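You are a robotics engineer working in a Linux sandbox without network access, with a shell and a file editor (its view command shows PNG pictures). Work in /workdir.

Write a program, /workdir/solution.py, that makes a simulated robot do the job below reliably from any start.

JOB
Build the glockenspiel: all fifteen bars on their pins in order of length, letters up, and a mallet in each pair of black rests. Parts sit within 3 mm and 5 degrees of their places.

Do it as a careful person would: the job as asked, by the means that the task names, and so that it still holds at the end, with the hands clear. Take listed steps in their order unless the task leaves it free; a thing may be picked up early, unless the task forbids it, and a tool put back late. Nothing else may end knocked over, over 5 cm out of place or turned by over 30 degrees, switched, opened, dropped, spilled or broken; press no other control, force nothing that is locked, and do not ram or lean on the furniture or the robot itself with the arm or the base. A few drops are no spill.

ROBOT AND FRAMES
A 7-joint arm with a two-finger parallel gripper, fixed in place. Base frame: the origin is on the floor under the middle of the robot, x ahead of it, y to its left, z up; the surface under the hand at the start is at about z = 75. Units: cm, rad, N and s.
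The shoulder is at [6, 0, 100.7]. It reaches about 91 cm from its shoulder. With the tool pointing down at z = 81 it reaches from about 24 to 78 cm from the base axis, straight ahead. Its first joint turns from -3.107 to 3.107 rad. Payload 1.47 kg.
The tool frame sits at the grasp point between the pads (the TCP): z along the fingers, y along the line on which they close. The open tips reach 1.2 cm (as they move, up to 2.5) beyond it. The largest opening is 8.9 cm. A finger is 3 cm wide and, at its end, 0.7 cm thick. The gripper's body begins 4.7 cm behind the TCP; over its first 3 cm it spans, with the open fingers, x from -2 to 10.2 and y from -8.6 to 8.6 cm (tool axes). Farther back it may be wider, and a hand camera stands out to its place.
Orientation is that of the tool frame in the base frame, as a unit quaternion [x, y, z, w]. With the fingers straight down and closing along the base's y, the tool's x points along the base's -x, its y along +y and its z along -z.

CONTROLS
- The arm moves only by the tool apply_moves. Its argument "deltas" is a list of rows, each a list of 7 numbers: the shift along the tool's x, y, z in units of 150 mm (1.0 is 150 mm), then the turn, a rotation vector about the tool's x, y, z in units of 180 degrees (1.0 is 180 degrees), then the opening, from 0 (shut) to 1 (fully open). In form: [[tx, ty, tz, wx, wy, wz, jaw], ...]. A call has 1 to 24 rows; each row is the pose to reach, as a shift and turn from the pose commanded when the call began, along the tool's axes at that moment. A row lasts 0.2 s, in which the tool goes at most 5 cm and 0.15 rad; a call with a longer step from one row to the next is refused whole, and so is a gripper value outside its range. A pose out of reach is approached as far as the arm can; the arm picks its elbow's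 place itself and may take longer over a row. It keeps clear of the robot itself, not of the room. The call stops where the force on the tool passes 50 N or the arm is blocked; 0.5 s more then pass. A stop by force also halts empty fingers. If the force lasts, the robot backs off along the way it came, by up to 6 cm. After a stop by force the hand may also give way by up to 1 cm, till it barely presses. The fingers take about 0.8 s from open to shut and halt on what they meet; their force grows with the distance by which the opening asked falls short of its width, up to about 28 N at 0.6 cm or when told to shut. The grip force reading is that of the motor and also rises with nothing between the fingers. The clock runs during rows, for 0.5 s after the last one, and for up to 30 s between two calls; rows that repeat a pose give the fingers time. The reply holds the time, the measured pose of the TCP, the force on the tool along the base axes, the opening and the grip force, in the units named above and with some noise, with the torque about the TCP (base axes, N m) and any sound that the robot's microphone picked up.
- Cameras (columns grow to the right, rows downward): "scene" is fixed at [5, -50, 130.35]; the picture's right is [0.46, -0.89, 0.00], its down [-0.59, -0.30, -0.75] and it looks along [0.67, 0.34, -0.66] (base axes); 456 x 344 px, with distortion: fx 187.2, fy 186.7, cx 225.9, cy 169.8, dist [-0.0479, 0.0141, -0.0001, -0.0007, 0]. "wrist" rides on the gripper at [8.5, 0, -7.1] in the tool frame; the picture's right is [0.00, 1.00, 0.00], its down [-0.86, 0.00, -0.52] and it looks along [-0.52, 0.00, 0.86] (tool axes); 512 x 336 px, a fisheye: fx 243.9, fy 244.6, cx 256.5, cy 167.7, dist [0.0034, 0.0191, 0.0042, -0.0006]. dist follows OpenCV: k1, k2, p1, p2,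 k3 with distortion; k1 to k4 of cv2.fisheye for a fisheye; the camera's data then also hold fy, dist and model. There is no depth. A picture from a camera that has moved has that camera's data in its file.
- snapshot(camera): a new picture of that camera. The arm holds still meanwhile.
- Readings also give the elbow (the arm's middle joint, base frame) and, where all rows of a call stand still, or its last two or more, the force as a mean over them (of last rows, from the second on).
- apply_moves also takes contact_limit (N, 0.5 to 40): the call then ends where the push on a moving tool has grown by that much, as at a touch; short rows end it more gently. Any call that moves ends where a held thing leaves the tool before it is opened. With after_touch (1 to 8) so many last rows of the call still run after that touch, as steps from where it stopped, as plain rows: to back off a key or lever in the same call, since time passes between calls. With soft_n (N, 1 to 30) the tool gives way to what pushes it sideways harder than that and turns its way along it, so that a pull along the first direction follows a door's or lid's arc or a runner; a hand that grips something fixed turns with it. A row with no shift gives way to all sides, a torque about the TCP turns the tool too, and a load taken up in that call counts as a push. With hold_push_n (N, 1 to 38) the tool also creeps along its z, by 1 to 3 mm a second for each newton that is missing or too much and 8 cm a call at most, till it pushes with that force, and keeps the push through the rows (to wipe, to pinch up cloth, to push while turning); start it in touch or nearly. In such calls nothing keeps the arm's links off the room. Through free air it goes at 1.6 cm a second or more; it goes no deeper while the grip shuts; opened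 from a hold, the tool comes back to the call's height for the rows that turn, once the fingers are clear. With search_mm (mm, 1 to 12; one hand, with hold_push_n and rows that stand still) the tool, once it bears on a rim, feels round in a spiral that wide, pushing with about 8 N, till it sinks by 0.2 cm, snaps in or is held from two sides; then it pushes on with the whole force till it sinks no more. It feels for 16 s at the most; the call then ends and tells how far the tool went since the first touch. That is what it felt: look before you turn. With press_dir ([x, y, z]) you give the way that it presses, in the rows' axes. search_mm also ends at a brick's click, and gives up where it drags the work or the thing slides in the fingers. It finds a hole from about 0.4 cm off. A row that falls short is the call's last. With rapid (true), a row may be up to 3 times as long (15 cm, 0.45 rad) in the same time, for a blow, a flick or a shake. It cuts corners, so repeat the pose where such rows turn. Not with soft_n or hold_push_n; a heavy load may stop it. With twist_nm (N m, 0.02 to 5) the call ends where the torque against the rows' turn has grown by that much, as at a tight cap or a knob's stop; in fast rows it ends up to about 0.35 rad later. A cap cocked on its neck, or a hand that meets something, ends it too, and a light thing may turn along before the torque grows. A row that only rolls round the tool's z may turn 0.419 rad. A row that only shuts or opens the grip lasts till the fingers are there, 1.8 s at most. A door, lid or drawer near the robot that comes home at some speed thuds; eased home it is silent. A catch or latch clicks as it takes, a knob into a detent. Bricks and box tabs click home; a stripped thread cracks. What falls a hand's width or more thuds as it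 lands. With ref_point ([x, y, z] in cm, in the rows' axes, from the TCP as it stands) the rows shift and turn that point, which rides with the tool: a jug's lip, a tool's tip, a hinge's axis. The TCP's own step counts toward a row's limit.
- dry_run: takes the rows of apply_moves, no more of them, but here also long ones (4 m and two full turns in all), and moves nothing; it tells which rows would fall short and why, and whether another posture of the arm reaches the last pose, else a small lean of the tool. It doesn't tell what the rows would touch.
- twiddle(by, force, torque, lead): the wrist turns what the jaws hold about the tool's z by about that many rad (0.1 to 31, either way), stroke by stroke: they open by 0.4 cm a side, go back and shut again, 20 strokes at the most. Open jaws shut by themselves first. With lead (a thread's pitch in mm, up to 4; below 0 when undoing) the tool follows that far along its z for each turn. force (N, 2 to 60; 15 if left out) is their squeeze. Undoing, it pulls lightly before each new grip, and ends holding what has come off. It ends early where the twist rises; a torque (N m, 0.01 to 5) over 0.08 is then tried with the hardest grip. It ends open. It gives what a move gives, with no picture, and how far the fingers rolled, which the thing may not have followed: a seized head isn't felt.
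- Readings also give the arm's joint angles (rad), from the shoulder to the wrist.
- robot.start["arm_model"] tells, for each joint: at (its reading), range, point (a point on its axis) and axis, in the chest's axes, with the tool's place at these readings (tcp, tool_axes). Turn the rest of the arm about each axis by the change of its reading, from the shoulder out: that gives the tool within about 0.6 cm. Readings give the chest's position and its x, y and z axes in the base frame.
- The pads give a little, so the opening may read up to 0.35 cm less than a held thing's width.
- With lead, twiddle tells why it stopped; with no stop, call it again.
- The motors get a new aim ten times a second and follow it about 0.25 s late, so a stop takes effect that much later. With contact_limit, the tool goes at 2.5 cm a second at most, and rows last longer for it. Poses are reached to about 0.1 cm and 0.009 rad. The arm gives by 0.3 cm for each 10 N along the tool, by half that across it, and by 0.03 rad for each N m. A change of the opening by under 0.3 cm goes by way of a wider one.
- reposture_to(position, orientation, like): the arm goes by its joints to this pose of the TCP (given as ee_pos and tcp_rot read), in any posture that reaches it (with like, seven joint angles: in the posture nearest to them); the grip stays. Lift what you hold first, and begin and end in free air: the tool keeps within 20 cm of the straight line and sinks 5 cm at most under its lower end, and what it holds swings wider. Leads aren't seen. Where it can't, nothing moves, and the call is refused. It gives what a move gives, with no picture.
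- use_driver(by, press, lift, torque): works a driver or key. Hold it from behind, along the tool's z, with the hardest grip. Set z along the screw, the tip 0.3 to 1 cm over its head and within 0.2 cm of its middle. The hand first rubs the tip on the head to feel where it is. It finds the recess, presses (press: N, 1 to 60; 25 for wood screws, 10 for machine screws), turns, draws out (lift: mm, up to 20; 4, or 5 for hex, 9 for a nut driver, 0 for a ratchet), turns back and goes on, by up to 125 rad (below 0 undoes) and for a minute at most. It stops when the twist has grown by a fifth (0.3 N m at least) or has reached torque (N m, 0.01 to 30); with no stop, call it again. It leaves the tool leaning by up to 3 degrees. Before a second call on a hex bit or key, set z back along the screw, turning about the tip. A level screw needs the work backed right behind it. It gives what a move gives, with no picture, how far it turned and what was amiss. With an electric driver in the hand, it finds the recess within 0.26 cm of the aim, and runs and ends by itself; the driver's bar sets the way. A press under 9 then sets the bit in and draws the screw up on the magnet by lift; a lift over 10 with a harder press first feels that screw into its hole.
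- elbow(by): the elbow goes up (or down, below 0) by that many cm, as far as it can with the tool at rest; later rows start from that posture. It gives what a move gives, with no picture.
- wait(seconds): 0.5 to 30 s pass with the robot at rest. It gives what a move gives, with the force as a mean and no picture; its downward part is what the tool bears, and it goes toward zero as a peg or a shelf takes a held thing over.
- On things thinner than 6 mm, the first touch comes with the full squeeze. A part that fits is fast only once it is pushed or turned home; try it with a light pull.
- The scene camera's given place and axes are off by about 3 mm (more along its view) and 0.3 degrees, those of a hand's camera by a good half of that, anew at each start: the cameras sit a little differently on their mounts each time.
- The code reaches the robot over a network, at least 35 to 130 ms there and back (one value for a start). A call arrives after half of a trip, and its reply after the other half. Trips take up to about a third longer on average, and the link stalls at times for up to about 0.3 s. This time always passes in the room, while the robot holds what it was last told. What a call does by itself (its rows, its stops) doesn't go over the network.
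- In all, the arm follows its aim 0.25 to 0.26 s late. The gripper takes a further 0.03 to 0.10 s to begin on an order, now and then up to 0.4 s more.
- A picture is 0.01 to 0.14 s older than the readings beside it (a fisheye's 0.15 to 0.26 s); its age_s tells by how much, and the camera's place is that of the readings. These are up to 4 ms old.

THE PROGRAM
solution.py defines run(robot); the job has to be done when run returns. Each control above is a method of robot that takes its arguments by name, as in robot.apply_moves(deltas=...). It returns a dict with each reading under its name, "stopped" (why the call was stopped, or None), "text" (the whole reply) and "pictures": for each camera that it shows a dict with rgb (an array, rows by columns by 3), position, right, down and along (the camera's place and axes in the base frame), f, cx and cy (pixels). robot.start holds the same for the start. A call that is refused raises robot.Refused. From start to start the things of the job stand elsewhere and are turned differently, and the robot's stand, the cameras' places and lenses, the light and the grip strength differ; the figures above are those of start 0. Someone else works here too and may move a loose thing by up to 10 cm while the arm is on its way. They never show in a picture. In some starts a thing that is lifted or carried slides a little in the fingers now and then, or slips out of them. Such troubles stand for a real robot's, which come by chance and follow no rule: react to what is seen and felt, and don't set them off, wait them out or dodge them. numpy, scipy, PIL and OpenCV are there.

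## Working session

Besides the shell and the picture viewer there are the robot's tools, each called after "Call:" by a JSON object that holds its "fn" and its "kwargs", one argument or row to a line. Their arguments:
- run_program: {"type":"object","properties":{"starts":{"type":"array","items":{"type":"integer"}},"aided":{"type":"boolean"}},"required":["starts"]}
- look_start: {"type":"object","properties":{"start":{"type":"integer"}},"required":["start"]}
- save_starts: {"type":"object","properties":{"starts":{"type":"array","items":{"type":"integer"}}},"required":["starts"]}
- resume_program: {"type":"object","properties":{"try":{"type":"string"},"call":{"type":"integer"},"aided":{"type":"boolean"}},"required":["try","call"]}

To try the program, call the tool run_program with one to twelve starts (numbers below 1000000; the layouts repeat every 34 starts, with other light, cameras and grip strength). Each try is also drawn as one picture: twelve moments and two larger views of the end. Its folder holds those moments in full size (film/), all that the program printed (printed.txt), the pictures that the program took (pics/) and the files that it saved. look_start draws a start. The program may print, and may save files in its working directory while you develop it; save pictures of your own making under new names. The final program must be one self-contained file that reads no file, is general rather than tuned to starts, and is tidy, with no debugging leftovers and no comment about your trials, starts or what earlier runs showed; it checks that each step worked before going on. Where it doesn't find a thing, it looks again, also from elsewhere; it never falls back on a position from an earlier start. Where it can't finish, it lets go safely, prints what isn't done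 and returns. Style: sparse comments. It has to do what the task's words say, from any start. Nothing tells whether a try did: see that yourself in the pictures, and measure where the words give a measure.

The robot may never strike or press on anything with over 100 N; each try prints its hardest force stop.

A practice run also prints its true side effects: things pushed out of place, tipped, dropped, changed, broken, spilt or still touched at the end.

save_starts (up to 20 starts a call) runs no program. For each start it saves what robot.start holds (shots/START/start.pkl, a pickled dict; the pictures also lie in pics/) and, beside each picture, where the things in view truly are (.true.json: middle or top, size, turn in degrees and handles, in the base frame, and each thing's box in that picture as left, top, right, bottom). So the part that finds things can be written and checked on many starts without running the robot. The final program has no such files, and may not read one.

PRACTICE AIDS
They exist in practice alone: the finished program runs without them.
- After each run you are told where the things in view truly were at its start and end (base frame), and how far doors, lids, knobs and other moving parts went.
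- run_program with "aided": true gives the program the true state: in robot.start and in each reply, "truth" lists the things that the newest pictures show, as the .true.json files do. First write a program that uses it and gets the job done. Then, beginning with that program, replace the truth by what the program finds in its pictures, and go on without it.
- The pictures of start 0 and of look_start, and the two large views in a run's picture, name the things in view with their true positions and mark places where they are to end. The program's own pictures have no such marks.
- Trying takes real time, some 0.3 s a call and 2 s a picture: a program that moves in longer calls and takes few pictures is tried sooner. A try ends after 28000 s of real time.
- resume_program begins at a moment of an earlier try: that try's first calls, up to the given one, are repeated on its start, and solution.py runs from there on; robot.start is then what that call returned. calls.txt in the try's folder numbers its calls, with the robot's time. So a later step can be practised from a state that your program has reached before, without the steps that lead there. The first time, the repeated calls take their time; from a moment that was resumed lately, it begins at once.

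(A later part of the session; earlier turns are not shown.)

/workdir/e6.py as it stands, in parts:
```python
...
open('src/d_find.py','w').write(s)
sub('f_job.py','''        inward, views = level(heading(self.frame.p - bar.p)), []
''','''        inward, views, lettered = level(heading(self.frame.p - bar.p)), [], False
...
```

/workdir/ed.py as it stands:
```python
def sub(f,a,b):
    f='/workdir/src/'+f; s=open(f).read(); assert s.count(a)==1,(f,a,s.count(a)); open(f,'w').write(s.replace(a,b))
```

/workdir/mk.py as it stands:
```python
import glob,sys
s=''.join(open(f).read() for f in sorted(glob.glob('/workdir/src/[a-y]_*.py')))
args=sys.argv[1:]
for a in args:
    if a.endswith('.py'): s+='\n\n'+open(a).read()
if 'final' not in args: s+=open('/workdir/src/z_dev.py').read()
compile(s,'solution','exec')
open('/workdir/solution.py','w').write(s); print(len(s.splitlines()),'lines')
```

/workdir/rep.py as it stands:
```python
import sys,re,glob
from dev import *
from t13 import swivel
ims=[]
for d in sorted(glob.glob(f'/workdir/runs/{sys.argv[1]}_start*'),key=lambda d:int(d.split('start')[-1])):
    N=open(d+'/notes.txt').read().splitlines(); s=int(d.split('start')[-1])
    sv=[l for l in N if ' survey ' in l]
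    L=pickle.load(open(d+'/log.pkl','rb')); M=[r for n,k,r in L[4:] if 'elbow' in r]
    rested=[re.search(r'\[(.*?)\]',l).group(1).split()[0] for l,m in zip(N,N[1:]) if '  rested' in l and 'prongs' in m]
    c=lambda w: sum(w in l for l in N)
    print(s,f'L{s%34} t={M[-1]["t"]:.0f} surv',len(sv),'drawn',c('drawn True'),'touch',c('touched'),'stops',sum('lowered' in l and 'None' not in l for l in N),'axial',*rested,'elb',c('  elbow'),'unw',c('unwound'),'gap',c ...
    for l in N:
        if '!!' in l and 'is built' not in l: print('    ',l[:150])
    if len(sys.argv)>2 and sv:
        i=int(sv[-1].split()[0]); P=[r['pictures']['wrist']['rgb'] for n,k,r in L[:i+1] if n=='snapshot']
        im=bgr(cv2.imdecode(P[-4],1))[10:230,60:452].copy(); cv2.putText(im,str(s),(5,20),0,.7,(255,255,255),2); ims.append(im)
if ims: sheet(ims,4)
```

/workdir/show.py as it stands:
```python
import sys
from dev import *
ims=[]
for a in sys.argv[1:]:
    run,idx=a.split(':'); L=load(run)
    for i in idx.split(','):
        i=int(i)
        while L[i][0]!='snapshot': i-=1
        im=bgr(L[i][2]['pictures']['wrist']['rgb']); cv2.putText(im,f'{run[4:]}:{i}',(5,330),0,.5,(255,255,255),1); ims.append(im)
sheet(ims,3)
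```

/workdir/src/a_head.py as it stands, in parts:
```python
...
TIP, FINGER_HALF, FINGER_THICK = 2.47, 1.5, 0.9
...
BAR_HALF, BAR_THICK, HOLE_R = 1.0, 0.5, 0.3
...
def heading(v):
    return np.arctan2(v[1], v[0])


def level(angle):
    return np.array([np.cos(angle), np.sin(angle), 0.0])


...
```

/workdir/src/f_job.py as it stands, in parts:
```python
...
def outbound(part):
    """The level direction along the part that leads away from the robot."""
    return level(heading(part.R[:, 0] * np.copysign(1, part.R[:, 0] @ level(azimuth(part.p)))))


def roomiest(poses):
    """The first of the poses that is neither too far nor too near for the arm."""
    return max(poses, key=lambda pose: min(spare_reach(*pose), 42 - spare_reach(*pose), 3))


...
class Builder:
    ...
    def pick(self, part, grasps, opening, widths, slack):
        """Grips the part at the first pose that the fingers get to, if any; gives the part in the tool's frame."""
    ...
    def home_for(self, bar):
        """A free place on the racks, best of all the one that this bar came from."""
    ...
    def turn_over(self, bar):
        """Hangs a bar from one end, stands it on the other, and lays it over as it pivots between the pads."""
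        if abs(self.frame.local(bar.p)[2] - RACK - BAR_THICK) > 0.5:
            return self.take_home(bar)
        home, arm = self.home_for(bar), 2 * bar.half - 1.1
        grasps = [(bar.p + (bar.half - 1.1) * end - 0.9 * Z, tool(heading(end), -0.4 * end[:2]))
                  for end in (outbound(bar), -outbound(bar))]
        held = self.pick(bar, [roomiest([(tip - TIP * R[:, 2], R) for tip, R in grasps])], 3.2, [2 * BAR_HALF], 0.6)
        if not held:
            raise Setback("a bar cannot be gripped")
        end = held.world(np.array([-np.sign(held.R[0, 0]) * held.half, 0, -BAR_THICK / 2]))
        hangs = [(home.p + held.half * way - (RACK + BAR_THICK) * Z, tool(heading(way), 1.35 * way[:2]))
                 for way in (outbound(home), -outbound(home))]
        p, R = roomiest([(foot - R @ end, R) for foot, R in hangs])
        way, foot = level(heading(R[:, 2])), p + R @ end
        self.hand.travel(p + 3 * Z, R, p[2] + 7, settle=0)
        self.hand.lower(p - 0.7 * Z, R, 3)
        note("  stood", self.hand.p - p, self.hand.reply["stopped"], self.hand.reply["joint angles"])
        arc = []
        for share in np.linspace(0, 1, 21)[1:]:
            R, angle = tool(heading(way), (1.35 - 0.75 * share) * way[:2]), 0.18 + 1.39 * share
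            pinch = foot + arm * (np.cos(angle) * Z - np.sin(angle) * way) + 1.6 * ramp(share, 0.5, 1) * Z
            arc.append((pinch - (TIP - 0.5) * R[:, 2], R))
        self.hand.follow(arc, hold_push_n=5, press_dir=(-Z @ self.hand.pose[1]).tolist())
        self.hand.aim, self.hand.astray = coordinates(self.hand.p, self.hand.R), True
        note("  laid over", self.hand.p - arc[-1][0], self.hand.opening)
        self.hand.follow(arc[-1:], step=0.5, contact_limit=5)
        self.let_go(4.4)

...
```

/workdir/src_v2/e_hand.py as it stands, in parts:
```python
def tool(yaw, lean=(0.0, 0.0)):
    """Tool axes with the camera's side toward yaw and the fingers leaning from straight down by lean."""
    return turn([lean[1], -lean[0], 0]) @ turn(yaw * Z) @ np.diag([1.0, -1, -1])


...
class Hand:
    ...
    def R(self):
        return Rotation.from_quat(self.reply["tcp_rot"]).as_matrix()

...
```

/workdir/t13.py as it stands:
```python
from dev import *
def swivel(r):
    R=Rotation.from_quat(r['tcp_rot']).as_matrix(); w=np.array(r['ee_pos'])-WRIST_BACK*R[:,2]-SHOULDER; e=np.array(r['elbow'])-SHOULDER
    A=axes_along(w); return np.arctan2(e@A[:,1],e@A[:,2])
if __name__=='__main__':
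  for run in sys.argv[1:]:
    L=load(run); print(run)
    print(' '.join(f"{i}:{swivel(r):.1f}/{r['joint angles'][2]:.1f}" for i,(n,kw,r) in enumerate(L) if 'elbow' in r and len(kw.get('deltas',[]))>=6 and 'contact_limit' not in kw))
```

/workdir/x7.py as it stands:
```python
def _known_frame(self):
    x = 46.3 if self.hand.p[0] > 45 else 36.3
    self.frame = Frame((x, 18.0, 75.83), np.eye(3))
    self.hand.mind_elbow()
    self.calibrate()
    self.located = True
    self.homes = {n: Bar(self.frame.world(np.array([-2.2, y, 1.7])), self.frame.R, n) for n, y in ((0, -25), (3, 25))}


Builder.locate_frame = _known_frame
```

```bash
cd /workdir; grep -E "strays|!!|touched|gripped|lifted|laid|stood|inspect.* 1[23]\.[0-9]* " runs/030_start4/notes.txt | sed -E 's/array//g; s/ +/ /g; s/touched (\[[^]]*\]).*/t \1/' | cut -c1-150 | awk 'NR<12 || (NR>22 && NR<48)'; python rep.py 029 x >/dev/null;  python show.py 029_start0:70,66 030_start4:750
```

```text
 29 strays [(([ 0.99, -7.62, 4.49]), 9.0, ([ 0.64, -0. , 0.76])), (([ 1.17, -8.04, 4.37]), 8.21629004682103, ([-0.51, 0.17, 0.85]))]
 33 gripped 0.47 [0.07 0.08 0.08]
 34 lifted True [0.0, 0.3, 0.0]
 36 laid [ 0.04 -0.06 0.79] 0.47
 62 gripped 2.02 [-0.1 -0.04 0.09]
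 73 inspect [33.96 -8.26 77.35] [-0.07 -0.06 -0.03] 12.99 [1. 1. 1. 1.]
 75 inspect [34. -8.27 77.42] [-0.04 -0.06 0.04] 13.06 [1. 1. 1. 1.]
 77 inspect [33.98 -8.29 77.38] [-0.05 -0.08 -0. ] 13.03 [1. 1. 1. 1.]
 79 t [ 0.01 -0.07 1.12]
 79 !! Setback: a bar cannot be gripped
 105 t [0.01 0.02 0.47]
 186 inspect [33.99 -8.29 77.39] [-0.02 -0.09 0.04] 13.14 [1. 1. 1. 1.]
 188 inspect [33.99 -8.29 77.39] [-0.02 -0.09 0.04] 13.11 [1. 1. 1. 1.]
 190 t [-0.06 -0.1 1.13]
 190 !! Setback: a bar cannot be gripped
 208 strays [(([ -2.27, -26.35, 1.7 ]), 8.26161900619211, ([-0.01, -0.02, 1. ])), (([ -2.32, -26.4 , 1.6 ]), 8.6, ([0., 0., 1.]))]
 212 gripped 2.00 [ 0.04 -0. -0. ]
 213 lifted True [-0.4, 0.2, -0.8]
 215 laid [ 0.01 -0.02 0.12] 2.00
 242 gripped 1.98 [ 0.03 -0.1 0.07]
 251 inspect [ 48.46 -22.26 77.31] [ 0.02 -0. -0.02] 13.06 [1. 1. 1. 1.]
 253 inspect [ 48.48 -22.26 77.35] [ 0.03 -0.01 0.02] 13.10 [1. 1. 1. 1.]
 255 inspect [ 48.49 -22.27 77.36] [ 0.04 -0.01 0.02] 13.12 [1. 1. 1. 0.97]
 257 t [ 0.08 -0.04 0.74]
 257 !! Setback: a bar cannot be gripped
 279 inspect [ 48.47 -22.24 77.36] [-0.02 0.03 0.08] 13.03 [1. 1. 1. 1.]
 281 inspect [ 48.52 -22.24 77.45] [0.03 0.03 0.16] 13.15 [1. 1. 1. 1.]
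 283 inspect [ 48.47 -22.27 77.35] [-0.02 -0.01 0.07] 12.99 [1. 1. 1. 1.]
 285 t [ 0. -0.11 0.79]
 285 !! Setback: a bar cannot be gripped
 305 strays [(([ 12.22, -40.26, 1.74]), 8.4, ([0., 0., 1.])), (([ 12.23, -40.31, 1.67]), 8.256215408118857, ([-0. , -0.05, 1. ]))]
 310 gripped 2.03 [ 0.04 -0.03 0.03]
 311 lifted True [-0.4, 0.1, -1.0]
 313 laid [0.02 0.03 0.16] 2.03
 334 inspect [ 48.57 -22.2 77.31] [-0.08 -0.03 -0.07] 13.04 [1. 1. 1. 1.]
 336 inspect [ 48.63 -22.21 77.42] [-0.02 -0.04 0.05] 13.16 [1. 1. 1. 1.]
```

View /workdir/v/o.png

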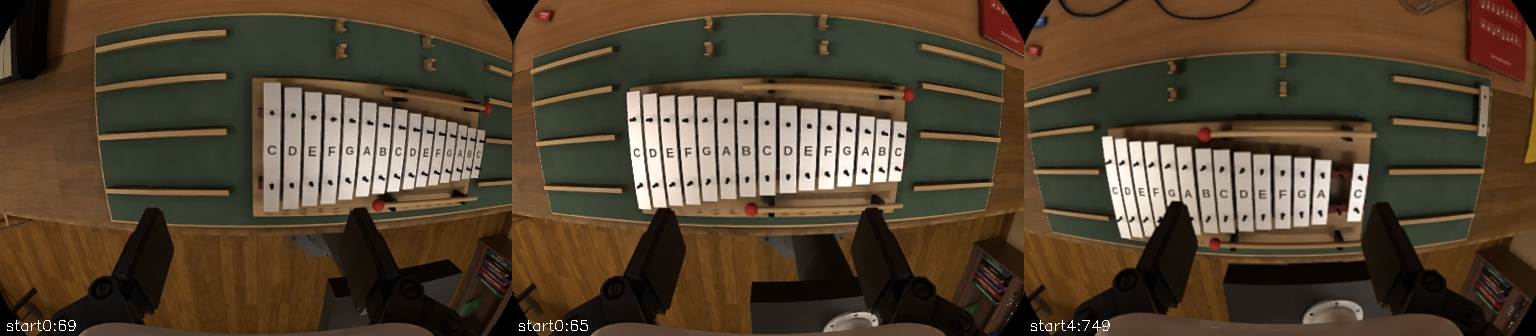

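```bash
cd /workdir; python - <<'E'
from ed import sub
f='f_job.py'
sub(f,'''        home, arm = self.home_for(bar), 2 * bar.half - 1.1
        grasps = [(bar.p + (bar.half - 1.1) * end - 0.9 * Z, tool(heading(end), -0.4 * end[:2]))
                  for end in (outbound(bar), -outbound(bar))]
        held = self.pick(bar, [roomiest([(tip - TIP * R[:, 2], R) for tip, R in grasps])], 3.2, [2 * BAR_HALF], 0.6)
''','''        home = self.home_for(bar)
        ends = [(way, tool(heading(way), -0.4 * way[:2])) for way in (outbound(bar), -outbound(bar))]
        grasps = [roomiest([(bar.p + (bar.half - inset) * way - 0.9 * Z - TIP * R[:, 2], R) for way, R in ends])
                  for inset in (1.1, 2.2, 3.1)]
        held = self.pick(bar, grasps, 3.2, [2 * BAR_HALF], 0.6)
''')
sub(f,"way, foot = level(heading(R[:, 2])), p + R @ end","way, foot, arm = level(heading(R[:, 2])), p + R @ end, np.linalg.norm(end - TIP * Z)")
E
cat x4.py; python mk.py x7.py
```

```text
_fetch = Builder.fetch_bar
_flipped = set()


def _fetch_and_flip(self, bar):
    """Dev: turns some bars face down, so that the program has to turn them back."""
    n = int(round(bar.note))
    if n not in _flipped and len(_flipped) < 4:
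        _flipped.add(n)
        p, R = bar_grasp(straightened(bar), np.sign(bar.R[:, 0] @ outbound(bar)))
        bar, up = self.inspect(straightened(bar), p + 5.5 * Z, R)
        self.homes.setdefault(bar.note, bar)
        note("!! FLIP", n)
        self.turn_over(bar)
        self.hand.look()
        raise Setback("flipped on purpose")
    if len(_flipped) >= 4:
        raise SystemExit
    return _fetch(self, bar)


Builder.fetch_bar = _fetch_and_flip
_run0 = run


def run(robot):
    with contextlib.suppress(SystemExit):
        _run0(robot)
1394 lines
```

Call:
{"fn": "resume_program", "kwargs": {
  "try": "027_start4",
  "call": 265
}}

```text
start 4: the program ran to its end; ended at 894 s after 295 calls; force stops 0; side effects: none; picture: runs/031_start4/film.png
truly, at the start (base frame, cm): glockenspiel frame middle [35.8, 18.0, 78.5], turned -90.0 degrees; chime bar middle [34.1, -7.0, 77.2], turned -93.0 degrees; chime bar middle [34.1, 53.2, 77.2], turned -88.0 degrees; chime bar middle [34.1, -22.3, 77.2], turned -90.0 degrees; chime bar middle [34.1, 43.0, 77.2], turned -92.0 degrees; chime bar middle [34.1, -12.1, 77.2], turned -87.0 degrees; chime bar middle [34.1, 58.3, 77.2], turned -89.0 degrees; chime bar middle [34.1, -17.2, 77.2], turned -91.0 degrees; chime bar middle [34.1, 48.1, 77.2], turned -93.0 degrees; chime bar middle [48.6, -17.2, 77.2], turned -88.0 degrees; chime bar middle [48.6, 58.3, 77.2], turned -90.0 degrees; chime bar middle [48.6, -12.1, 77.2], turned -92.0 degrees; chime bar middle [48.6, 43.0, 77.2], turned -87.0 degrees; chime bar middle [48.6, -22.3, 77.2], turned -89.0 degrees; chime bar middle [48.6, 53.2, 77.2], turned -91.0 degrees; chime bar middle [48.6, -7.0, 77.2], turned -93.0 degrees
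truly, at the end (base frame, cm): glockenspiel frame middle [35.8, 18.0, 78.5], turned -90.0 degrees; chime bar middle [36.4, 35.2, 79.8], turned -90.0 degrees; chime bar middle [36.4, 32.7, 79.8], turned -90.0 degrees; chime bar middle [36.3, 30.2, 79.8], turned -90.0 degrees; chime bar middle [36.4, 27.8, 79.8], turned -90.0 degrees; chime bar middle [36.3, 25.4, 79.8], turned -90.0 degrees; chime bar middle [36.4, 22.9, 79.8], turned -90.0 degrees; chime bar middle [36.4, 20.4, 79.8], turned -90.0 degrees; chime bar middle [36.4, 17.9, 79.8], turned -90.0 degrees; chime bar middle [36.4, 15.5, 79.8], turned -90.0 degrees; chime bar middle [36.4, 13.1, 79.8], turned -90.0 degrees; chime bar middle [36.4, 10.6, 79.8], turned -89.0 degrees; chime bar middle [36.4, 8.1, 79.8], turned -91.0 degrees; chime bar middle [36.4, 5.7, 79.8], turned -90.0 degrees; chime bar middle [36.3, 3.3, 79.8], turned -90.0 degrees; chime bar middle [36.3, 0.8, 79.8], turned -92.0 degrees
The glockenspiel is built.
```

```bash
cd /workdir; grep -E "strays|!!|touched|lifted|laid|stood" runs/031_start4/notes.txt | sed -E 's/array//g; s/ +/ /g; s/touched (\[[^]]*\]).*/t \1/' | cut -c1-130 | head -30
```

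```text
 29 strays [(([ 1.13, -7.96, 4.38]), 8.6, ([-0.51, 0. , 0.86])), (([ 1.19, -8.01, 4.36]), 8.271149840725975, ([-0.51, 0.22, 0.83])
 34 lifted True [-0.3, -0.9, 0.0]
 36 laid [0.14 0.1 1.21] 0.52
 65 t [-0.05 -0.03 0.96]
 67 t [ 0.07 -0.04 -0.08]
 71 stood [ 0.22 -0.13 1.25] stopped in row 2: the force on the tool changed by as much as was asked; the commanded pose now lies 
 72 laid over [ 0.06 -0.16 2.71] 1.98
 97 t [-0.09 0.12 0.34]
 101 stood [0.06 0.03 0.12] stopped in row 6: the force on the tool changed by as much as was asked; the commanded pose now lies o
 102 laid over [0.69 0.06 1.81] 1.95
 191 strays [(([ 0.36, -24.99, 1.59]), 8.4, ([-0.21, 0. , 0.98])), (([ 0.32, -25.07, 1.47]), 8.225106868381094, ([ 0.23, -0.01, 0.
 194 t [ 0.03 -0.04 0.41]
 197 lifted True [0.7, 0.3, -0.6]
 199 laid [-0.06 0.06 0.17] 2.01
 250 t [-0.03 0.01 0.15]
 295 !! The glockenspiel is built.
```

```bash
cd /workdir; rm -rf src_v3; cp -r src src_v3; python mk.py
```

```text
1382 lines
```

Call:
{"fn": "run_program", "kwargs": {
  "starts": [54,55,56,57,58,59,60,61]
}}

```text
start 54: the program ran to its end; ended at 424 s after 253 calls; force stops 0; side effects: none; picture: runs/032_start54/film.png
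truly, at the start (base frame, cm): glockenspiel frame middle [35.8, 23.0, 78.5], turned -90.0 degrees; chime bar middle [34.1, -2.0, 77.2], turned -93.0 degrees; chime bar middle [34.1, 58.2, 77.2], turned -88.0 degrees; chime bar middle [34.1, -17.3, 77.2], turned -90.0 degrees; chime bar middle [34.1, 48.0, 77.2], turned -92.0 degrees; chime bar middle [34.1, -7.1, 77.2], turned -87.0 degrees; chime bar middle [34.1, 63.3, 77.2], turned -89.0 degrees; chime bar middle [34.1, -12.2, 77.2], turned -91.0 degrees; chime bar middle [34.1, 53.1, 77.2], turned -93.0 degrees; chime bar middle [48.6, -12.2, 77.2], turned -88.0 degrees; chime bar middle [48.6, 63.3, 77.2], turned -90.0 degrees; chime bar middle [48.6, -7.1, 77.2], turned -92.0 degrees; chime bar middle [48.6, 48.0, 77.2], turned -87.0 degrees; chime bar middle [48.6, -17.3, 77.2], turned -89.0 degrees; chime bar middle [48.6, 58.2, 77.2], turned -91.0 degrees; chime bar middle [48.6, -2.0, 77.2], turned -93.0 degrees
truly, at the end (base frame, cm): glockenspiel frame middle [35.8, 23.0, 78.5], turned -90.0 degrees; chime bar middle [36.3, 40.1, 79.8], turned -90.0 degrees; chime bar middle [36.3, 37.6, 79.8], turned -90.0 degrees; chime bar middle [36.4, 35.3, 79.8], turned -90.0 degrees; chime bar middle [36.4, 32.7, 79.8], turned -90.0 degrees; chime bar middle [36.4, 30.3, 79.8], turned -90.0 degrees; chime bar middle [36.4, 28.0, 79.8], turned -90.0 degrees; chime bar middle [36.3, 25.4, 79.8], turned -89.0 degrees; chime bar middle [36.4, 23.0, 79.8], turned -90.0 degrees; chime bar middle [36.4, 20.5, 79.8], turned -90.0 degrees; chime bar middle [36.3, 18.1, 79.8], turned -90.0 degrees; chime bar middle [36.4, 15.7, 79.8], turned -90.0 degrees; chime bar middle [36.4, 13.2, 79.8], turned -90.0 degrees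; chime bar middle [36.3, 10.8, 79.8], turned -90.0 degrees; chime bar middle [36.4, 8.2, 79.8], turned -90.0 degrees; chime bar middle [36.4, 5.9, 79.8], turned -90.0 degrees
The glockenspiel is built.

start 55: the program ran to its end; ended at 432 s after 263 calls; force stops 0; side effects: none; picture: runs/032_start55/film.png
truly, at the start (base frame, cm): glockenspiel frame middle [35.8, 28.0, 78.5], turned -90.0 degrees; chime bar middle [34.1, 3.0, 77.2], turned -93.0 degrees; chime bar middle [34.1, 63.2, 77.2], turned -88.0 degrees; chime bar middle [34.1, -12.3, 77.2], turned -90.0 degrees; chime bar middle [34.1, 53.0, 77.2], turned -92.0 degrees; chime bar middle [34.1, -2.1, 77.2], turned -87.0 degrees; chime bar middle [34.1, 68.3, 77.2], turned -89.0 degrees; chime bar middle [34.1, -7.2, 77.2], turned -91.0 degrees; chime bar middle [34.1, 58.1, 77.2], turned -93.0 degrees; chime bar middle [48.6, -7.2, 77.2], turned -88.0 degrees; chime bar middle [48.6, 68.3, 77.2], turned -90.0 degrees; chime bar middle [48.6, -2.1, 77.2], turned -92.0 degrees; chime bar middle [48.6, 53.0, 77.2], turned -87.0 degrees; chime bar middle [48.6, -12.3, 77.2], turned -89.0 degrees; chime bar middle [48.6, 63.2, 77.2], turned -91.0 degrees; chime bar middle [48.6, 3.0, 77.2], turned -93.0 degrees
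truly, at the end (base frame, cm): glockenspiel frame middle [35.8, 28.0, 78.5], turned -90.0 degrees; chime bar middle [36.3, 45.1, 79.8], turned -90.0 degrees; chime bar middle [36.4, 42.6, 79.8], turned -90.0 degrees; chime bar middle [36.3, 40.2, 79.8], turned -90.0 degrees; chime bar middle [36.3, 37.8, 79.8], turned -90.0 degrees; chime bar middle [36.2, 35.3, 79.8], turned -90.0 degrees; chime bar middle [36.4, 32.8, 79.8], turned -90.0 degrees; chime bar middle [36.3, 30.5, 79.8], turned -90.0 degrees; chime bar middle [36.4, 28.0, 79.8], turned -90.0 degrees; chime bar middle [36.4, 25.5, 79.8], turned -90.0 degrees; chime bar middle [36.4, 23.1, 79.8], turned -90.0 degrees; chime bar middle [36.4, 20.6, 79.8], turned -91.0 degrees; chime bar middle [36.3, 18.2, 79.8], turned -90.0 degrees; chime bar middle [36.4, 15.7, 79.8], turned -90.0 degrees; chime bar middle [36.4, 13.3, 79.8], turned -90.0 degrees; chime bar middle [36.2, 10.8, 79.8], turned -90.0 degrees
The glockenspiel is built.

start 56: the program ran to its end; ended at 445 s after 258 calls; force stops 0; side effects: none; picture: runs/032_start56/film.png
truly, at the start (base frame, cm): glockenspiel frame middle [40.8, 28.0, 78.5], turned -90.0 degrees; chime bar middle [39.1, 3.0, 77.2], turned -93.0 degrees; chime bar middle [39.1, 63.2, 77.2], turned -88.0 degrees; chime bar middle [39.1, -12.3, 77.2], turned -90.0 degrees; chime bar middle [39.1, 53.0, 77.2], turned -92.0 degrees; chime bar middle [39.1, -2.1, 77.2], turned -87.0 degrees; chime bar middle [39.1, 68.3, 77.2], turned -89.0 degrees; chime bar middle [39.1, -7.2, 77.2], turned -91.0 degrees; chime bar middle [39.1, 58.1, 77.2], turned -93.0 degrees; chime bar middle [53.6, -7.2, 77.2], turned -88.0 degrees; chime bar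 middle [53.6, 68.3, 77.2], turned -90.0 degrees; chime bar middle [53.6, -2.1, 77.2], turned -92.0 degrees; chime bar middle [53.6, 53.0, 77.2], turned -87.0 degrees; chime bar middle [53.6, -12.3, 77.2], turned -89.0 degrees; chime bar middle [53.6, 63.2, 77.2], turned -91.0 degrees; chime bar middle [53.6, 3.0, 77.2], turned -93.0 degrees
truly, at the end (base frame, cm): glockenspiel frame middle [40.8, 28.0, 78.5], turned -90.0 degrees; chime bar middle [41.3, 45.2, 79.8], turned -90.0 degrees; chime bar middle [41.3, 42.7, 79.8], turned -89.0 degrees; chime bar middle [41.3, 40.2, 79.8], turned -90.0 degrees; chime bar middle [41.3, 37.8, 79.8], turned -90.0 degrees; chime bar middle [41.4, 35.3, 79.8], turned -90.0 degrees; chime bar middle [41.4, 32.9, 79.8], turned -90.0 degrees; chime bar middle [41.3, 30.5, 79.8], turned -90.0 degrees; chime bar middle [41.3, 28.0, 79.8], turned -90.0 degrees; chime bar middle [41.4, 25.6, 79.8], turned -91.0 degrees; chime bar middle [41.3, 23.1, 79.8], turned -90.0 degrees; chime bar middle [41.4, 20.6, 79.8], turned -90.0 degrees; chime bar middle [41.4, 18.2, 79.8], turned -90.0 degrees; chime bar middle [41.3, 15.8, 79.8], turned -91.0 degrees; chime bar middle [41.2, 13.3, 79.8], turned -90.0 degrees; chime bar middle [41.3, 10.8, 79.8], turned -90.0 degrees
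The glockenspiel is built.

start 57: the program ran to its end; ended at 417 s after 254 calls; force stops 0; side effects: none; picture: runs/032_start57/film.png
truly, at the start (base frame, cm): glockenspiel frame middle [35.8, 23.0, 78.5], turned -90.0 degrees; chime bar middle [34.1, -2.0, 77.2], turned -93.0 degrees; chime bar middle [34.1, 58.2, 77.2], turned -88.0 degrees; chime bar middle [34.1, -17.3, 77.2], turned -90.0 degrees; chime bar middle [34.1, 48.0, 77.2], turned -92.0 degrees; chime bar middle [34.1, -7.1, 77.2], turned -87.0 degrees; chime bar middle [34.1, 63.3, 77.2], turned -89.0 degrees; chime bar middle [34.1, -12.2, 77.2], turned -91.0 degrees; chime bar middle [34.1, 53.1, 77.2], turned -93.0 degrees; chime bar middle [48.6, -12.2, 77.2], turned -88.0 degrees; chime bar middle [48.6, 63.3, 77.2], turned -90.0 degrees; chime bar middle [48.6, -7.1, 77.2], turned -92.0 degrees; chime bar middle [48.6, 48.0, 77.2], turned -87.0 degrees; chime bar middle [48.6, -17.3, 77.2], turned -89.0 degrees; chime bar middle [48.6, 58.2, 77.2], turned -91.0 degrees; chime bar middle [48.6, -2.0, 77.2], turned -93.0 degrees
truly, at the end (base frame, cm): glockenspiel frame middle [35.8, 23.0, 78.5], turned -90.0 degrees; chime bar middle [36.2, 40.1, 79.8], turned -90.0 degrees; chime bar middle [36.3, 37.7, 79.8], turned -90.0 degrees; chime bar middle [36.4, 35.3, 79.8], turned -90.0 degrees; chime bar middle [36.3, 32.8, 79.8], turned -90.0 degrees; chime bar middle [36.4, 30.3, 79.8], turned -90.0 degrees; chime bar middle [36.4, 27.9, 79.8], turned -91.0 degrees; chime bar middle [36.3, 25.4, 79.8], turned -90.0 degrees; chime bar middle [36.3, 23.0, 79.8], turned -90.0 degrees; chime bar middle [36.3, 20.5, 79.8], turned -90.0 degrees; chime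 bar middle [36.4, 18.1, 79.8], turned -91.0 degrees; chime bar middle [36.4, 15.7, 79.8], turned -90.0 degrees; chime bar middle [36.3, 13.1, 79.8], turned -90.0 degrees; chime bar middle [36.3, 10.7, 79.8], turned -90.0 degrees; chime bar middle [36.4, 8.3, 79.8], turned -90.0 degrees; chime bar middle [36.4, 5.9, 79.8], turned -90.0 degrees
The glockenspiel is built.

start 58: the program ran to its end; ended at 427 s after 263 calls; force stops 0; side effects: none; picture: runs/032_start58/film.png
truly, at the start (base frame, cm): glockenspiel frame middle [35.8, 28.0, 78.5], turned -90.0 degrees; chime bar middle [34.1, 3.0, 77.2], turned -93.0 degrees; chime bar middle [34.1, 63.2, 77.2], turned -88.0 degrees; chime bar middle [34.1, -12.3, 77.2], turned -90.0 degrees; chime bar middle [34.1, 53.0, 77.2], turned -92.0 degrees; chime bar middle [34.1, -2.1, 77.2], turned -87.0 degrees; chime bar middle [34.1, 68.3, 77.2], turned -89.0 degrees; chime bar middle [34.1, -7.2, 77.2], turned -91.0 degrees; chime bar middle [34.1, 58.1, 77.2], turned -93.0 degrees; chime bar middle [48.6, -7.2, 77.2], turned -88.0 degrees; chime bar middle [48.6, 68.3, 77.2], turned -90.0 degrees; chime bar middle [48.6, -2.1, 77.2], turned -92.0 degrees; chime bar middle [48.6, 53.0, 77.2], turned -87.0 degrees; chime bar middle [48.6, -12.3, 77.2], turned -89.0 degrees; chime bar middle [48.6, 63.2, 77.2], turned -91.0 degrees; chime bar middle [48.6, 3.0, 77.2], turned -93.0 degrees
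truly, at the end (base frame, cm): glockenspiel frame middle [35.8, 28.0, 78.5], turned -90.0 degrees; chime bar middle [36.2, 45.1, 79.8], turned -90.0 degrees; chime bar middle [36.3, 42.7, 79.8], turned -90.0 degrees; chime bar middle [36.3, 40.2, 79.8], turned -90.0 degrees; chime bar middle [36.4, 37.9, 79.8], turned -90.0 degrees; chime bar middle [36.3, 35.3, 79.8], turned -90.0 degrees; chime bar middle [36.3, 32.9, 79.8], turned -89.0 degrees; chime bar middle [36.4, 30.5, 79.8], turned -90.0 degrees; chime bar middle [36.4, 28.1, 79.8], turned -90.0 degrees; chime bar middle [36.3, 25.5, 79.8], turned -90.0 degrees; chime bar middle [36.4, 23.1, 79.8], turned -90.0 degrees; chime bar middle [36.4, 20.6, 79.8], turned -90.0 degrees; chime bar middle [36.3, 18.3, 79.8], turned -90.0 degrees; chime bar middle [36.4, 15.8, 79.8], turned -91.0 degrees; chime bar middle [36.3, 13.3, 79.8], turned -91.0 degrees; chime bar middle [36.4, 10.9, 79.8], turned -90.0 degrees
The glockenspiel is built.

start 59: the program ran to its end; ended at 477 s after 293 calls; force stops 0; side effects: none; picture: runs/032_start59/film.png
truly, at the start (base frame, cm): glockenspiel frame middle [35.8, 28.0, 78.5], turned -90.0 degrees; chime bar middle [34.1, 3.0, 77.2], turned -93.0 degrees; chime bar middle [34.1, 63.2, 77.2], turned -88.0 degrees; chime bar middle [34.1, -12.3, 77.2], turned -90.0 degrees; chime bar middle [34.1, 53.0, 77.2], turned -92.0 degrees; chime bar middle [34.1, -2.1, 77.2], turned -87.0 degrees; chime bar middle [34.1, 68.3, 77.2], turned -89.0 degrees; chime bar middle [34.1, -7.2, 77.2], turned -91.0 degrees; chime bar middle [34.1, 58.1, 77.2], turned -93.0 degrees; chime bar middle [48.6, -7.2, 77.2], turned -88.0 degrees; chime bar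 middle [48.6, 68.3, 77.2], turned -90.0 degrees; chime bar middle [48.6, -2.1, 77.2], turned -92.0 degrees; chime bar middle [48.6, 53.0, 77.2], turned -87.0 degrees; chime bar middle [48.6, -12.3, 77.2], turned -89.0 degrees; chime bar middle [48.6, 63.2, 77.2], turned -91.0 degrees; chime bar middle [48.6, 3.0, 77.2], turned -93.0 degrees
truly, at the end (base frame, cm): glockenspiel frame middle [35.8, 28.0, 78.5], turned -90.0 degrees; chime bar middle [36.3, 45.1, 79.8], turned -90.0 degrees; chime bar middle [36.4, 42.7, 79.8], turned -90.0 degrees; chime bar middle [36.4, 40.2, 79.8], turned -90.0 degrees; chime bar middle [36.4, 37.8, 79.8], turned -90.0 degrees; chime bar middle [36.4, 35.3, 79.8], turned -90.0 degrees; chime bar middle [36.4, 33.0, 79.8], turned -90.0 degrees; chime bar middle [36.4, 30.4, 79.8], turned -90.0 degrees; chime bar middle [36.4, 28.0, 79.8], turned -89.0 degrees; chime bar middle [36.3, 25.6, 79.8], turned -90.0 degrees; chime bar middle [36.4, 23.1, 79.8], turned -90.0 degrees; chime bar middle [36.4, 20.7, 79.8], turned -90.0 degrees; chime bar middle [36.3, 18.2, 79.8], turned -90.0 degrees; chime bar middle [36.4, 15.8, 79.8], turned -90.0 degrees; chime bar middle [36.3, 13.4, 79.8], turned -90.0 degrees; chime bar middle [36.4, 10.8, 79.8], turned -90.0 degrees
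Setback: stopped in row 7: the held thing left the tool; the commanded pose is now the measured one
The glockenspiel is built.

start 60: the program ran to its end; ended at 485 s after 304 calls; force stops 0; side effects: none; picture: runs/032_start60/film.png
truly, at the start (base frame, cm): glockenspiel frame middle [35.8, 28.0, 78.5], turned -90.0 degrees; chime bar middle [34.1, 3.0, 77.2], turned -93.0 degrees; chime bar middle [34.1, 63.2, 77.2], turned -88.0 degrees; chime bar middle [34.1, -12.3, 77.2], turned -90.0 degrees; chime bar middle [34.1, 53.0, 77.2], turned -92.0 degrees; chime bar middle [34.1, -2.1, 77.2], turned -87.0 degrees; chime bar middle [34.1, 68.3, 77.2], turned -89.0 degrees; chime bar middle [34.1, -7.2, 77.2], turned -91.0 degrees; chime bar middle [34.1, 58.1, 77.2], turned -93.0 degrees; chime bar middle [48.6, -7.2, 77.2], turned -88.0 degrees; chime bar middle [48.6, 68.3, 77.2], turned -90.0 degrees; chime bar middle [48.6, -2.1, 77.2], turned -92.0 degrees; chime bar middle [48.6, 53.0, 77.2], turned -87.0 degrees; chime bar middle [48.6, -12.3, 77.2], turned -89.0 degrees; chime bar middle [48.6, 63.2, 77.2], turned -91.0 degrees; chime bar middle [48.6, 3.0, 77.2], turned -93.0 degrees
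truly, at the end (base frame, cm): glockenspiel frame middle [35.8, 28.0, 78.5], turned -90.0 degrees; chime bar middle [36.3, 45.1, 79.8], turned -90.0 degrees; chime bar middle [36.4, 42.7, 79.8], turned -90.0 degrees; chime bar middle [36.4, 40.2, 79.8], turned -90.0 degrees; chime bar middle [36.3, 37.8, 79.8], turned -90.0 degrees; chime bar middle [36.3, 35.4, 79.8], turned -90.0 degrees; chime bar middle [36.3, 32.9, 79.8], turned -91.0 degrees; chime bar middle [36.4, 30.5, 79.8], turned -91.0 degrees; chime bar middle [36.4, 28.0, 79.8], turned -90.0 degrees; chime bar middle [36.4, 25.6, 79.8], turned -90.0 degrees; chime bar middle [36.4, 23.1, 79.8], turned -90.0 degrees; chime bar middle [36.4, 20.7, 79.8], turned -90.0 degrees; chime bar middle [36.4, 18.2, 79.8], turned -90.0 degrees; chime bar middle [36.4, 15.7, 79.8], turned -90.0 degrees; chime bar middle [36.3, 13.4, 79.8], turned -90.0 degrees; chime bar middle [36.3, 10.8, 79.8], turned -90.0 degrees
Setback: a mallet does not go into its rests
The glockenspiel is built.

start 61: the program ran to its end; ended at 764 s after 479 calls; force stops 0; side effects: none; picture: runs/032_start61/film.png
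truly, at the start (base frame, cm): glockenspiel frame middle [35.8, 28.0, 78.5], turned -90.0 degrees; chime bar middle [34.1, 3.0, 77.2], turned -93.0 degrees; chime bar middle [34.1, 63.2, 77.2], turned -88.0 degrees; chime bar middle [34.1, -12.3, 77.2], turned -90.0 degrees; chime bar middle [34.1, 53.0, 77.2], turned -92.0 degrees; chime bar middle [34.1, -2.1, 77.2], turned -87.0 degrees; chime bar middle [34.1, 68.3, 77.2], turned -89.0 degrees; chime bar middle [34.1, -7.2, 77.2], turned -91.0 degrees; chime bar middle [34.1, 58.1, 77.2], turned -93.0 degrees; chime bar middle [48.6, -7.2, 77.2], turned -88.0 degrees; chime bar middle [48.6, 68.3, 77.2], turned -90.0 degrees; chime bar middle [48.6, -2.1, 77.2], turned -92.0 degrees; chime bar middle [48.6, 53.0, 77.2], turned -87.0 degrees; chime bar middle [48.6, -12.3, 77.2], turned -89.0 degrees; chime bar middle [48.6, 63.2, 77.2], turned -91.0 degrees; chime bar middle [48.6, 3.0, 77.2], turned -93.0 degrees
truly, at the end (base frame, cm): glockenspiel frame middle [35.8, 28.0, 78.5], turned -90.0 degrees; chime bar middle [36.3, 45.1, 79.8], turned -90.0 degrees; chime bar middle [36.3, 42.7, 79.8], turned -90.0 degrees; chime bar middle [36.3, 40.2, 79.8], turned -90.0 degrees; chime bar middle [36.3, 37.9, 79.8], turned -90.0 degrees; chime bar middle [36.4, 35.3, 79.8], turned -90.0 degrees; chime bar middle [36.3, 32.8, 79.8], turned -90.0 degrees; chime bar middle [36.4, 30.4, 79.8], turned -90.0 degrees; chime bar middle [36.3, 28.0, 79.8], turned -90.0 degrees; chime bar middle [36.3, 25.5, 79.8], turned -90.0 degrees; chime bar middle [36.3, 23.0, 79.8], turned -90.0 degrees; chime bar middle [36.4, 20.7, 79.8], turned -90.0 degrees; chime bar middle [36.3, 18.2, 79.8], turned -90.0 degrees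; chime bar middle [36.3, 15.8, 79.8], turned -90.0 degrees; chime bar middle [36.3, 13.3, 79.8], turned -90.0 degrees; chime bar middle [36.3, 10.8, 79.8], turned -90.0 degrees
Setback: stopped in row 13: the held thing left the tool; the commanded pose is now the measured one
Setback: a bar is not where it was
Setback: a bar is not where it was
The glockenspiel is built.
```

```bash
cd /workdir && ls && wc -l src/*.py && cat mk.py && cat src/a_head.py src/b_view.py
```

```text
cam0.py
dev.py
e1.py
e2.py
e3.py
e4.py
e5.py
e6.py
ed.py
fit0.py
geo.pkl
geo2.pkl
insp.pkl
lib0.py
lib1.py
mean.pkl
mk.py
nt.sh
paths.pkl
pics
rep.py
runs
shots
show.py
solution.py
src
src_v1
src_v2
src_v3
start0
surv015.pkl
sv.py
t1.py
t10.py
t11.py
t12.py
t13.py
t14.py
t15.py
t16.py
t17.py
t18.py
t19.py
t2.py
t20.py
t21.py
t22.py
t23.py
t24.py
t25.py
t26.py
t27.py
t28.py
t3.py
t4.py
t5.py
t6.py
t7.py
t8.py
t9.py
v
x1.py
x2.py
x3.py
x4.py
x5.py
x6.py
x7.py
   76 src/a_head.py
  104 src/b_view.py
  180 src/c_parts.py
  254 src/d_find.py
  146 src/e_hand.py
  572 src/f_job.py
   50 src/z_dev.py
 1382 total
import glob,sys
s=''.join(open(f).read() for f in sorted(glob.glob('/workdir/src/[a-y]_*.py')))
args=sys.argv[1:]
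for a in args:
    if a.endswith('.py'): s+='\n\n'+open(a).read()
if 'final' not in args: s+=open('/workdir/src/z_dev.py').read()
compile(s,'solution','exec')
open('/workdir/solution.py','w').write(s); print(len(s.splitlines()),'lines')
"""Builds the glockenspiel, guided by the wrist camera. Units: cm, rad, N."""
import contextlib
import itertools

import cv2
import numpy as np
from scipy.spatial.transform import Rotation

SHOULDER = np.array([6.0, 0.0, 100.7])
ARM_SPAN, WRIST_BACK, WRIST_SIDE = 64.9, 24.7, 7.6
TIP, FINGER_HALF, FINGER_THICK = 2.47, 1.5, 0.9
CAMERA, HEAD_IN_SIGHT = np.array([8.5, 0.0, -7.1]), 9.0
DESK_Z, HIGH = 75.0, 93.0

SEMITONES = np.array([0, 2, 4, 5, 7, 9, 11, 12, 14, 16, 17, 19, 21, 23, 24])
LENGTHS = 16.0 * 2.0 ** (-SEMITONES / 24)
LETTERS = "CDEFGAB"
STROKES = {"C": [7, 6, 5, 9, 0, 10, -6, 8, -8, 4, -8, -4, -6, -7, 0, -10, 5, -8, 8, -5],
           "D": [-7, -9, -7, 10, 2, 10, 6, 7, 8, 0, 6, -6, 2, -9, -7, -9],
           "E": [8, 10, -7, 10, -7, 1, 6, 1, -7, 1, -7, -9, 8, -9],
           "F": [7, 10, -6, 10, -6, -1, 7, -1, -6, -1, -6, -10],
           "G": [6, 6, 3, 9, -4, 9, -8, 5, -9, -2, -6, -7, 0, -9, 7, -6, 7, -1, 2, -1],
           "A": [-9, -9, 0, 11, 8, -9, 5, -3, -6, -3],
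           "B": [3, 1, -7, 1, -7, 10, 4, 10, 7, 5, 3, 1, 8, -4, 5, -9, -7, -9, -7, 1]}
NOTES = range(len(LENGTHS))
BAR_HALF, BAR_THICK, HOLE_R = 1.0, 0.5, 0.3
BLOOM = 0.1  # bright metal looks a little larger, and so nearer, than it is

# Heights are over the frame's underside, which lies on the tray's mat.
TRAY, RACK, BOARD, FELT, PIN_TOP = 0.8, 1.2, 1.6, 3.8, 5.4
PIN_R, PIN_PITCH = 0.2, 2.45
LANE, RACK_GAPS = 21.1, ((-4.0, -0.6), (4.4, 6.8))
REST_X, REST_Y, REST_FLOOR, REST_TOP = 7.6, (-0.5, -15.5), 3.75, 4.6
REST_HALF = np.array([0.84, 0.39])
CRADLES = list(itertools.product((-1, 1), (-1, 1)))
HEAD_R, SHAFT_R, SHAFT_LENGTH, HEAD_TO_MIDDLE = 0.9, 0.4, 21.1, 10.1

X, Y, Z = np.eye(3)


def unit(v):
    return v / (np.linalg.norm(v, axis=-1, keepdims=True) + 1e-12)


def turn(vector):
    return Rotation.from_rotvec(vector).as_matrix()


def heading(v):
    return np.arctan2(v[1], v[0])


def level(angle):
    return np.array([np.cos(angle), np.sin(angle), 0.0])


def wrap(angle):
    return (angle + np.pi) % (2 * np.pi) - np.pi


def ramp(value, low, high):
    return np.clip((value - low) / (high - low), 0, 1)


def lattice(*axes):
    return np.array(list(itertools.product(*axes)), float)


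def pin_offset(note):
    return 0.276 * (16.0 - 8.0 * note / 14)


def bar_length(note):
    extended = np.r_[LENGTHS[0] + 2.7, LENGTHS, LENGTHS[-1] - 1.2]
    return np.interp(note, np.r_[-3, NOTES, 17], extended)


class View:
    """A wrist picture, with the camera's pose corrected by its mounting error."""

    def __init__(self, picture, tcp, axes, opening, mount):
        self.tcp, self.axes = tcp, axes
        self.focal = np.array([picture["f"], picture["fy"]])
        self.centre = np.array([picture["cx"], picture["cy"]])
        self.lens = np.r_[np.asarray(picture["dist"])[::-1], 1.0]
        given = np.array([picture["right"], picture["down"], picture["along"]]).T
        self.given = np.array(picture["position"], float), Rotation.from_matrix(given).as_matrix()
        self.remount(mount)
        self.clear = np.ones(picture["rgb"].shape[:2], np.float32)
        self.mask_hand(opening)
        self.classify(np.asarray(picture["rgb"], np.float32))

    def remount(self, mount):
        position, axes = self.given
        self.eye, self.R = position + axes @ mount[:3], axes @ turn(mount[3:])

    def project(self, points):
        q = (points - self.eye) @ self.R
        r = np.hypot(q[..., 0], q[..., 1]) + 1e-9
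        angle = np.minimum(np.arctan2(r, q[..., 2]), 1.6)
        scale = angle * np.polyval(self.lens, angle ** 2) / r
        return q[..., :2] * scale[..., None] * self.focal + self.centre

    def sample(self, image, pixels):
        shape = pixels.shape[:-1]
        grid = pixels.reshape(shape[0], -1, 2).astype(np.float32)
        return cv2.remap(image, grid, None, cv2.INTER_LINEAR).reshape(shape + image.shape[2:])

    def at(self, image, points):
        return self.sample(image, self.project(points))

    def hull(self, points):
        return cv2.convexHull(np.round(self.project(points)).astype(np.int32))

    def block(self, points):
        hull = self.hull(points)
        cv2.fillConvexPoly(self.clear, hull, 0)
        cv2.polylines(self.clear, [hull], True, 0, 3)

    def mask_hand(self, opening):
        rows, columns = np.indices(self.clear.shape)
        self.clear[np.hypot(columns - self.centre[0], rows - self.centre[1]) > 1.1 * self.focal[0]] = 0
        self.clear[:2], self.clear[-2:], self.clear[:, :2], self.clear[:, -2:] = 0, 0, 0, 0
        inner, tip = opening / 2, min(TIP, 3.7 - 0.28 * opening)
        boxes = [lattice((-2.2, 2.2), np.linspace(-5.3, 5.3, 7), (-4.7, -6.0))]
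        for side in (-1, 1):
            boxes.append(lattice((-1.5, 1.5), side * (inner + np.array([0, 1.0])), (tip, tip - 4.5)))
            boxes.append(lattice((-1.6, 1.6), side * (inner + np.array([0.2, 1.9])), (tip - 3.2, tip - 7)))
            boxes.append(lattice((-1.4, 1.4), side * np.linspace(inner + 1, inner + 5.5, 4), (tip - 5.4, -6)))
        for box in boxes:
            self.block(self.tcp + box @ self.axes.T)

    def classify(self, rgb):
        """Scores each pixel for each material, with the green mat as the colour reference."""
        rgb = cv2.GaussianBlur(rgb, (0, 0), 0.6)
        log = np.log(rgb + 4)
        green = (log[..., 0] < log[..., 1]) & (log[..., 2] < log[..., 1] - 0.1) & (rgb[..., 1] > 28)
        green &= self.clear > 0
        if green.sum() > 1500:
            rgb = rgb * np.clip(np.array([48, 55, 43]) / np.median(rgb[green], axis=0), 0.55, 1.6)
            rgb = rgb.astype(np.float32)
            log = np.log(rgb + 4)
        r, b, g = log[..., 0] - log[..., 1], log[..., 2] - log[..., 1], rgb[..., 1]
        self.light = rgb[..., 0].copy()
        self.shine = rgb @ np.float32([-0.5, 0.3, 1.0])
        self.straw = rgb @ np.float32([-0.25, 1.25, -0.3])
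        self.blush = rgb @ np.float32([1.0, -1.3, 0.0])
        self.metal = ramp(b - r, -0.55, -0.37) * ramp(g, 62, 85) * ramp(r, -0.14, -0.06)
        self.wood = ramp(r, 0.08, 0.18) * ramp(r, 0.46, 0.36) * ramp(b - r, -0.4, -0.52) * ramp(g, 45, 70)
        self.mat = ramp(r, 0.05, -0.05) * ramp(b, -0.05, -0.15) * ramp(g, 110, 85)
        self.felt = ramp(r, 0.5, 0.75) * ramp(b, -0.3, -0.1)
        self.black = ramp(rgb.max(axis=2), 52, 34)
        self.red = ramp(r, 0.75, 1.05) * ramp(rgb[..., 0], 50, 80) * ramp(b, -0.55, -0.4)

    def edges(self, part, span):
        """Seeks each point of the part's outline across its edge, up to span pixels off."""
        points, along, outward, group, shown = part.outline(part.local(self.eye))
        pixels = self.project(part.world(points))
        tangent = unit(self.project(part.world(points + 0.01 * along)) - pixels)
        normal = tangent[:, ::-1] * [1, -1]
        outside = self.project(part.world(points + 0.01 * outward)) - pixels
        normal *= np.sign((outside * normal).sum(axis=1))[:, None]
        offsets = np.arange(-span - 1.5, span + 1.6, 0.5)
        line = pixels[:, None] + offsets[:, None] * normal[:, None]
        profile = np.zeros(line.shape[:2])
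        for index, image in enumerate(part.contrast(self)):
            rows = group == index
            for shift in (-0.8, 0, 0.8):
                profile[rows] += self.sample(image, line[rows] + shift * tangent[rows, None]) / 3
        fall = profile[:, :-4] - profile[:, 4:]
        offsets = offsets[2:-2]
        peak = (fall[:, 1:-1] >= fall[:, :-2]) & (fall[:, 1:-1] > fall[:, 2:])
        merit = peak * np.sqrt(np.maximum(fall[:, 1:-1], 0)) * np.exp(-0.7 * (offsets[1:-1] / span) ** 2)
        k = merit.argmax(axis=1) + 1
        before, top, after = (fall[np.arange(len(k)), k + d] for d in (-1, 0, 1))
        offset = offsets[k] + 0.25 * np.clip((before - after) / (before - 2 * top + after - 1e-9), -1, 1)
        shown = shown & (self.sample(self.clear, pixels) > 0.99)
        weight = shown * (merit.max(axis=1) > 0) * ramp(top, 4, 16)
        return pixels + offset[:, None] * normal, normal, weight, offset, group, shown
```

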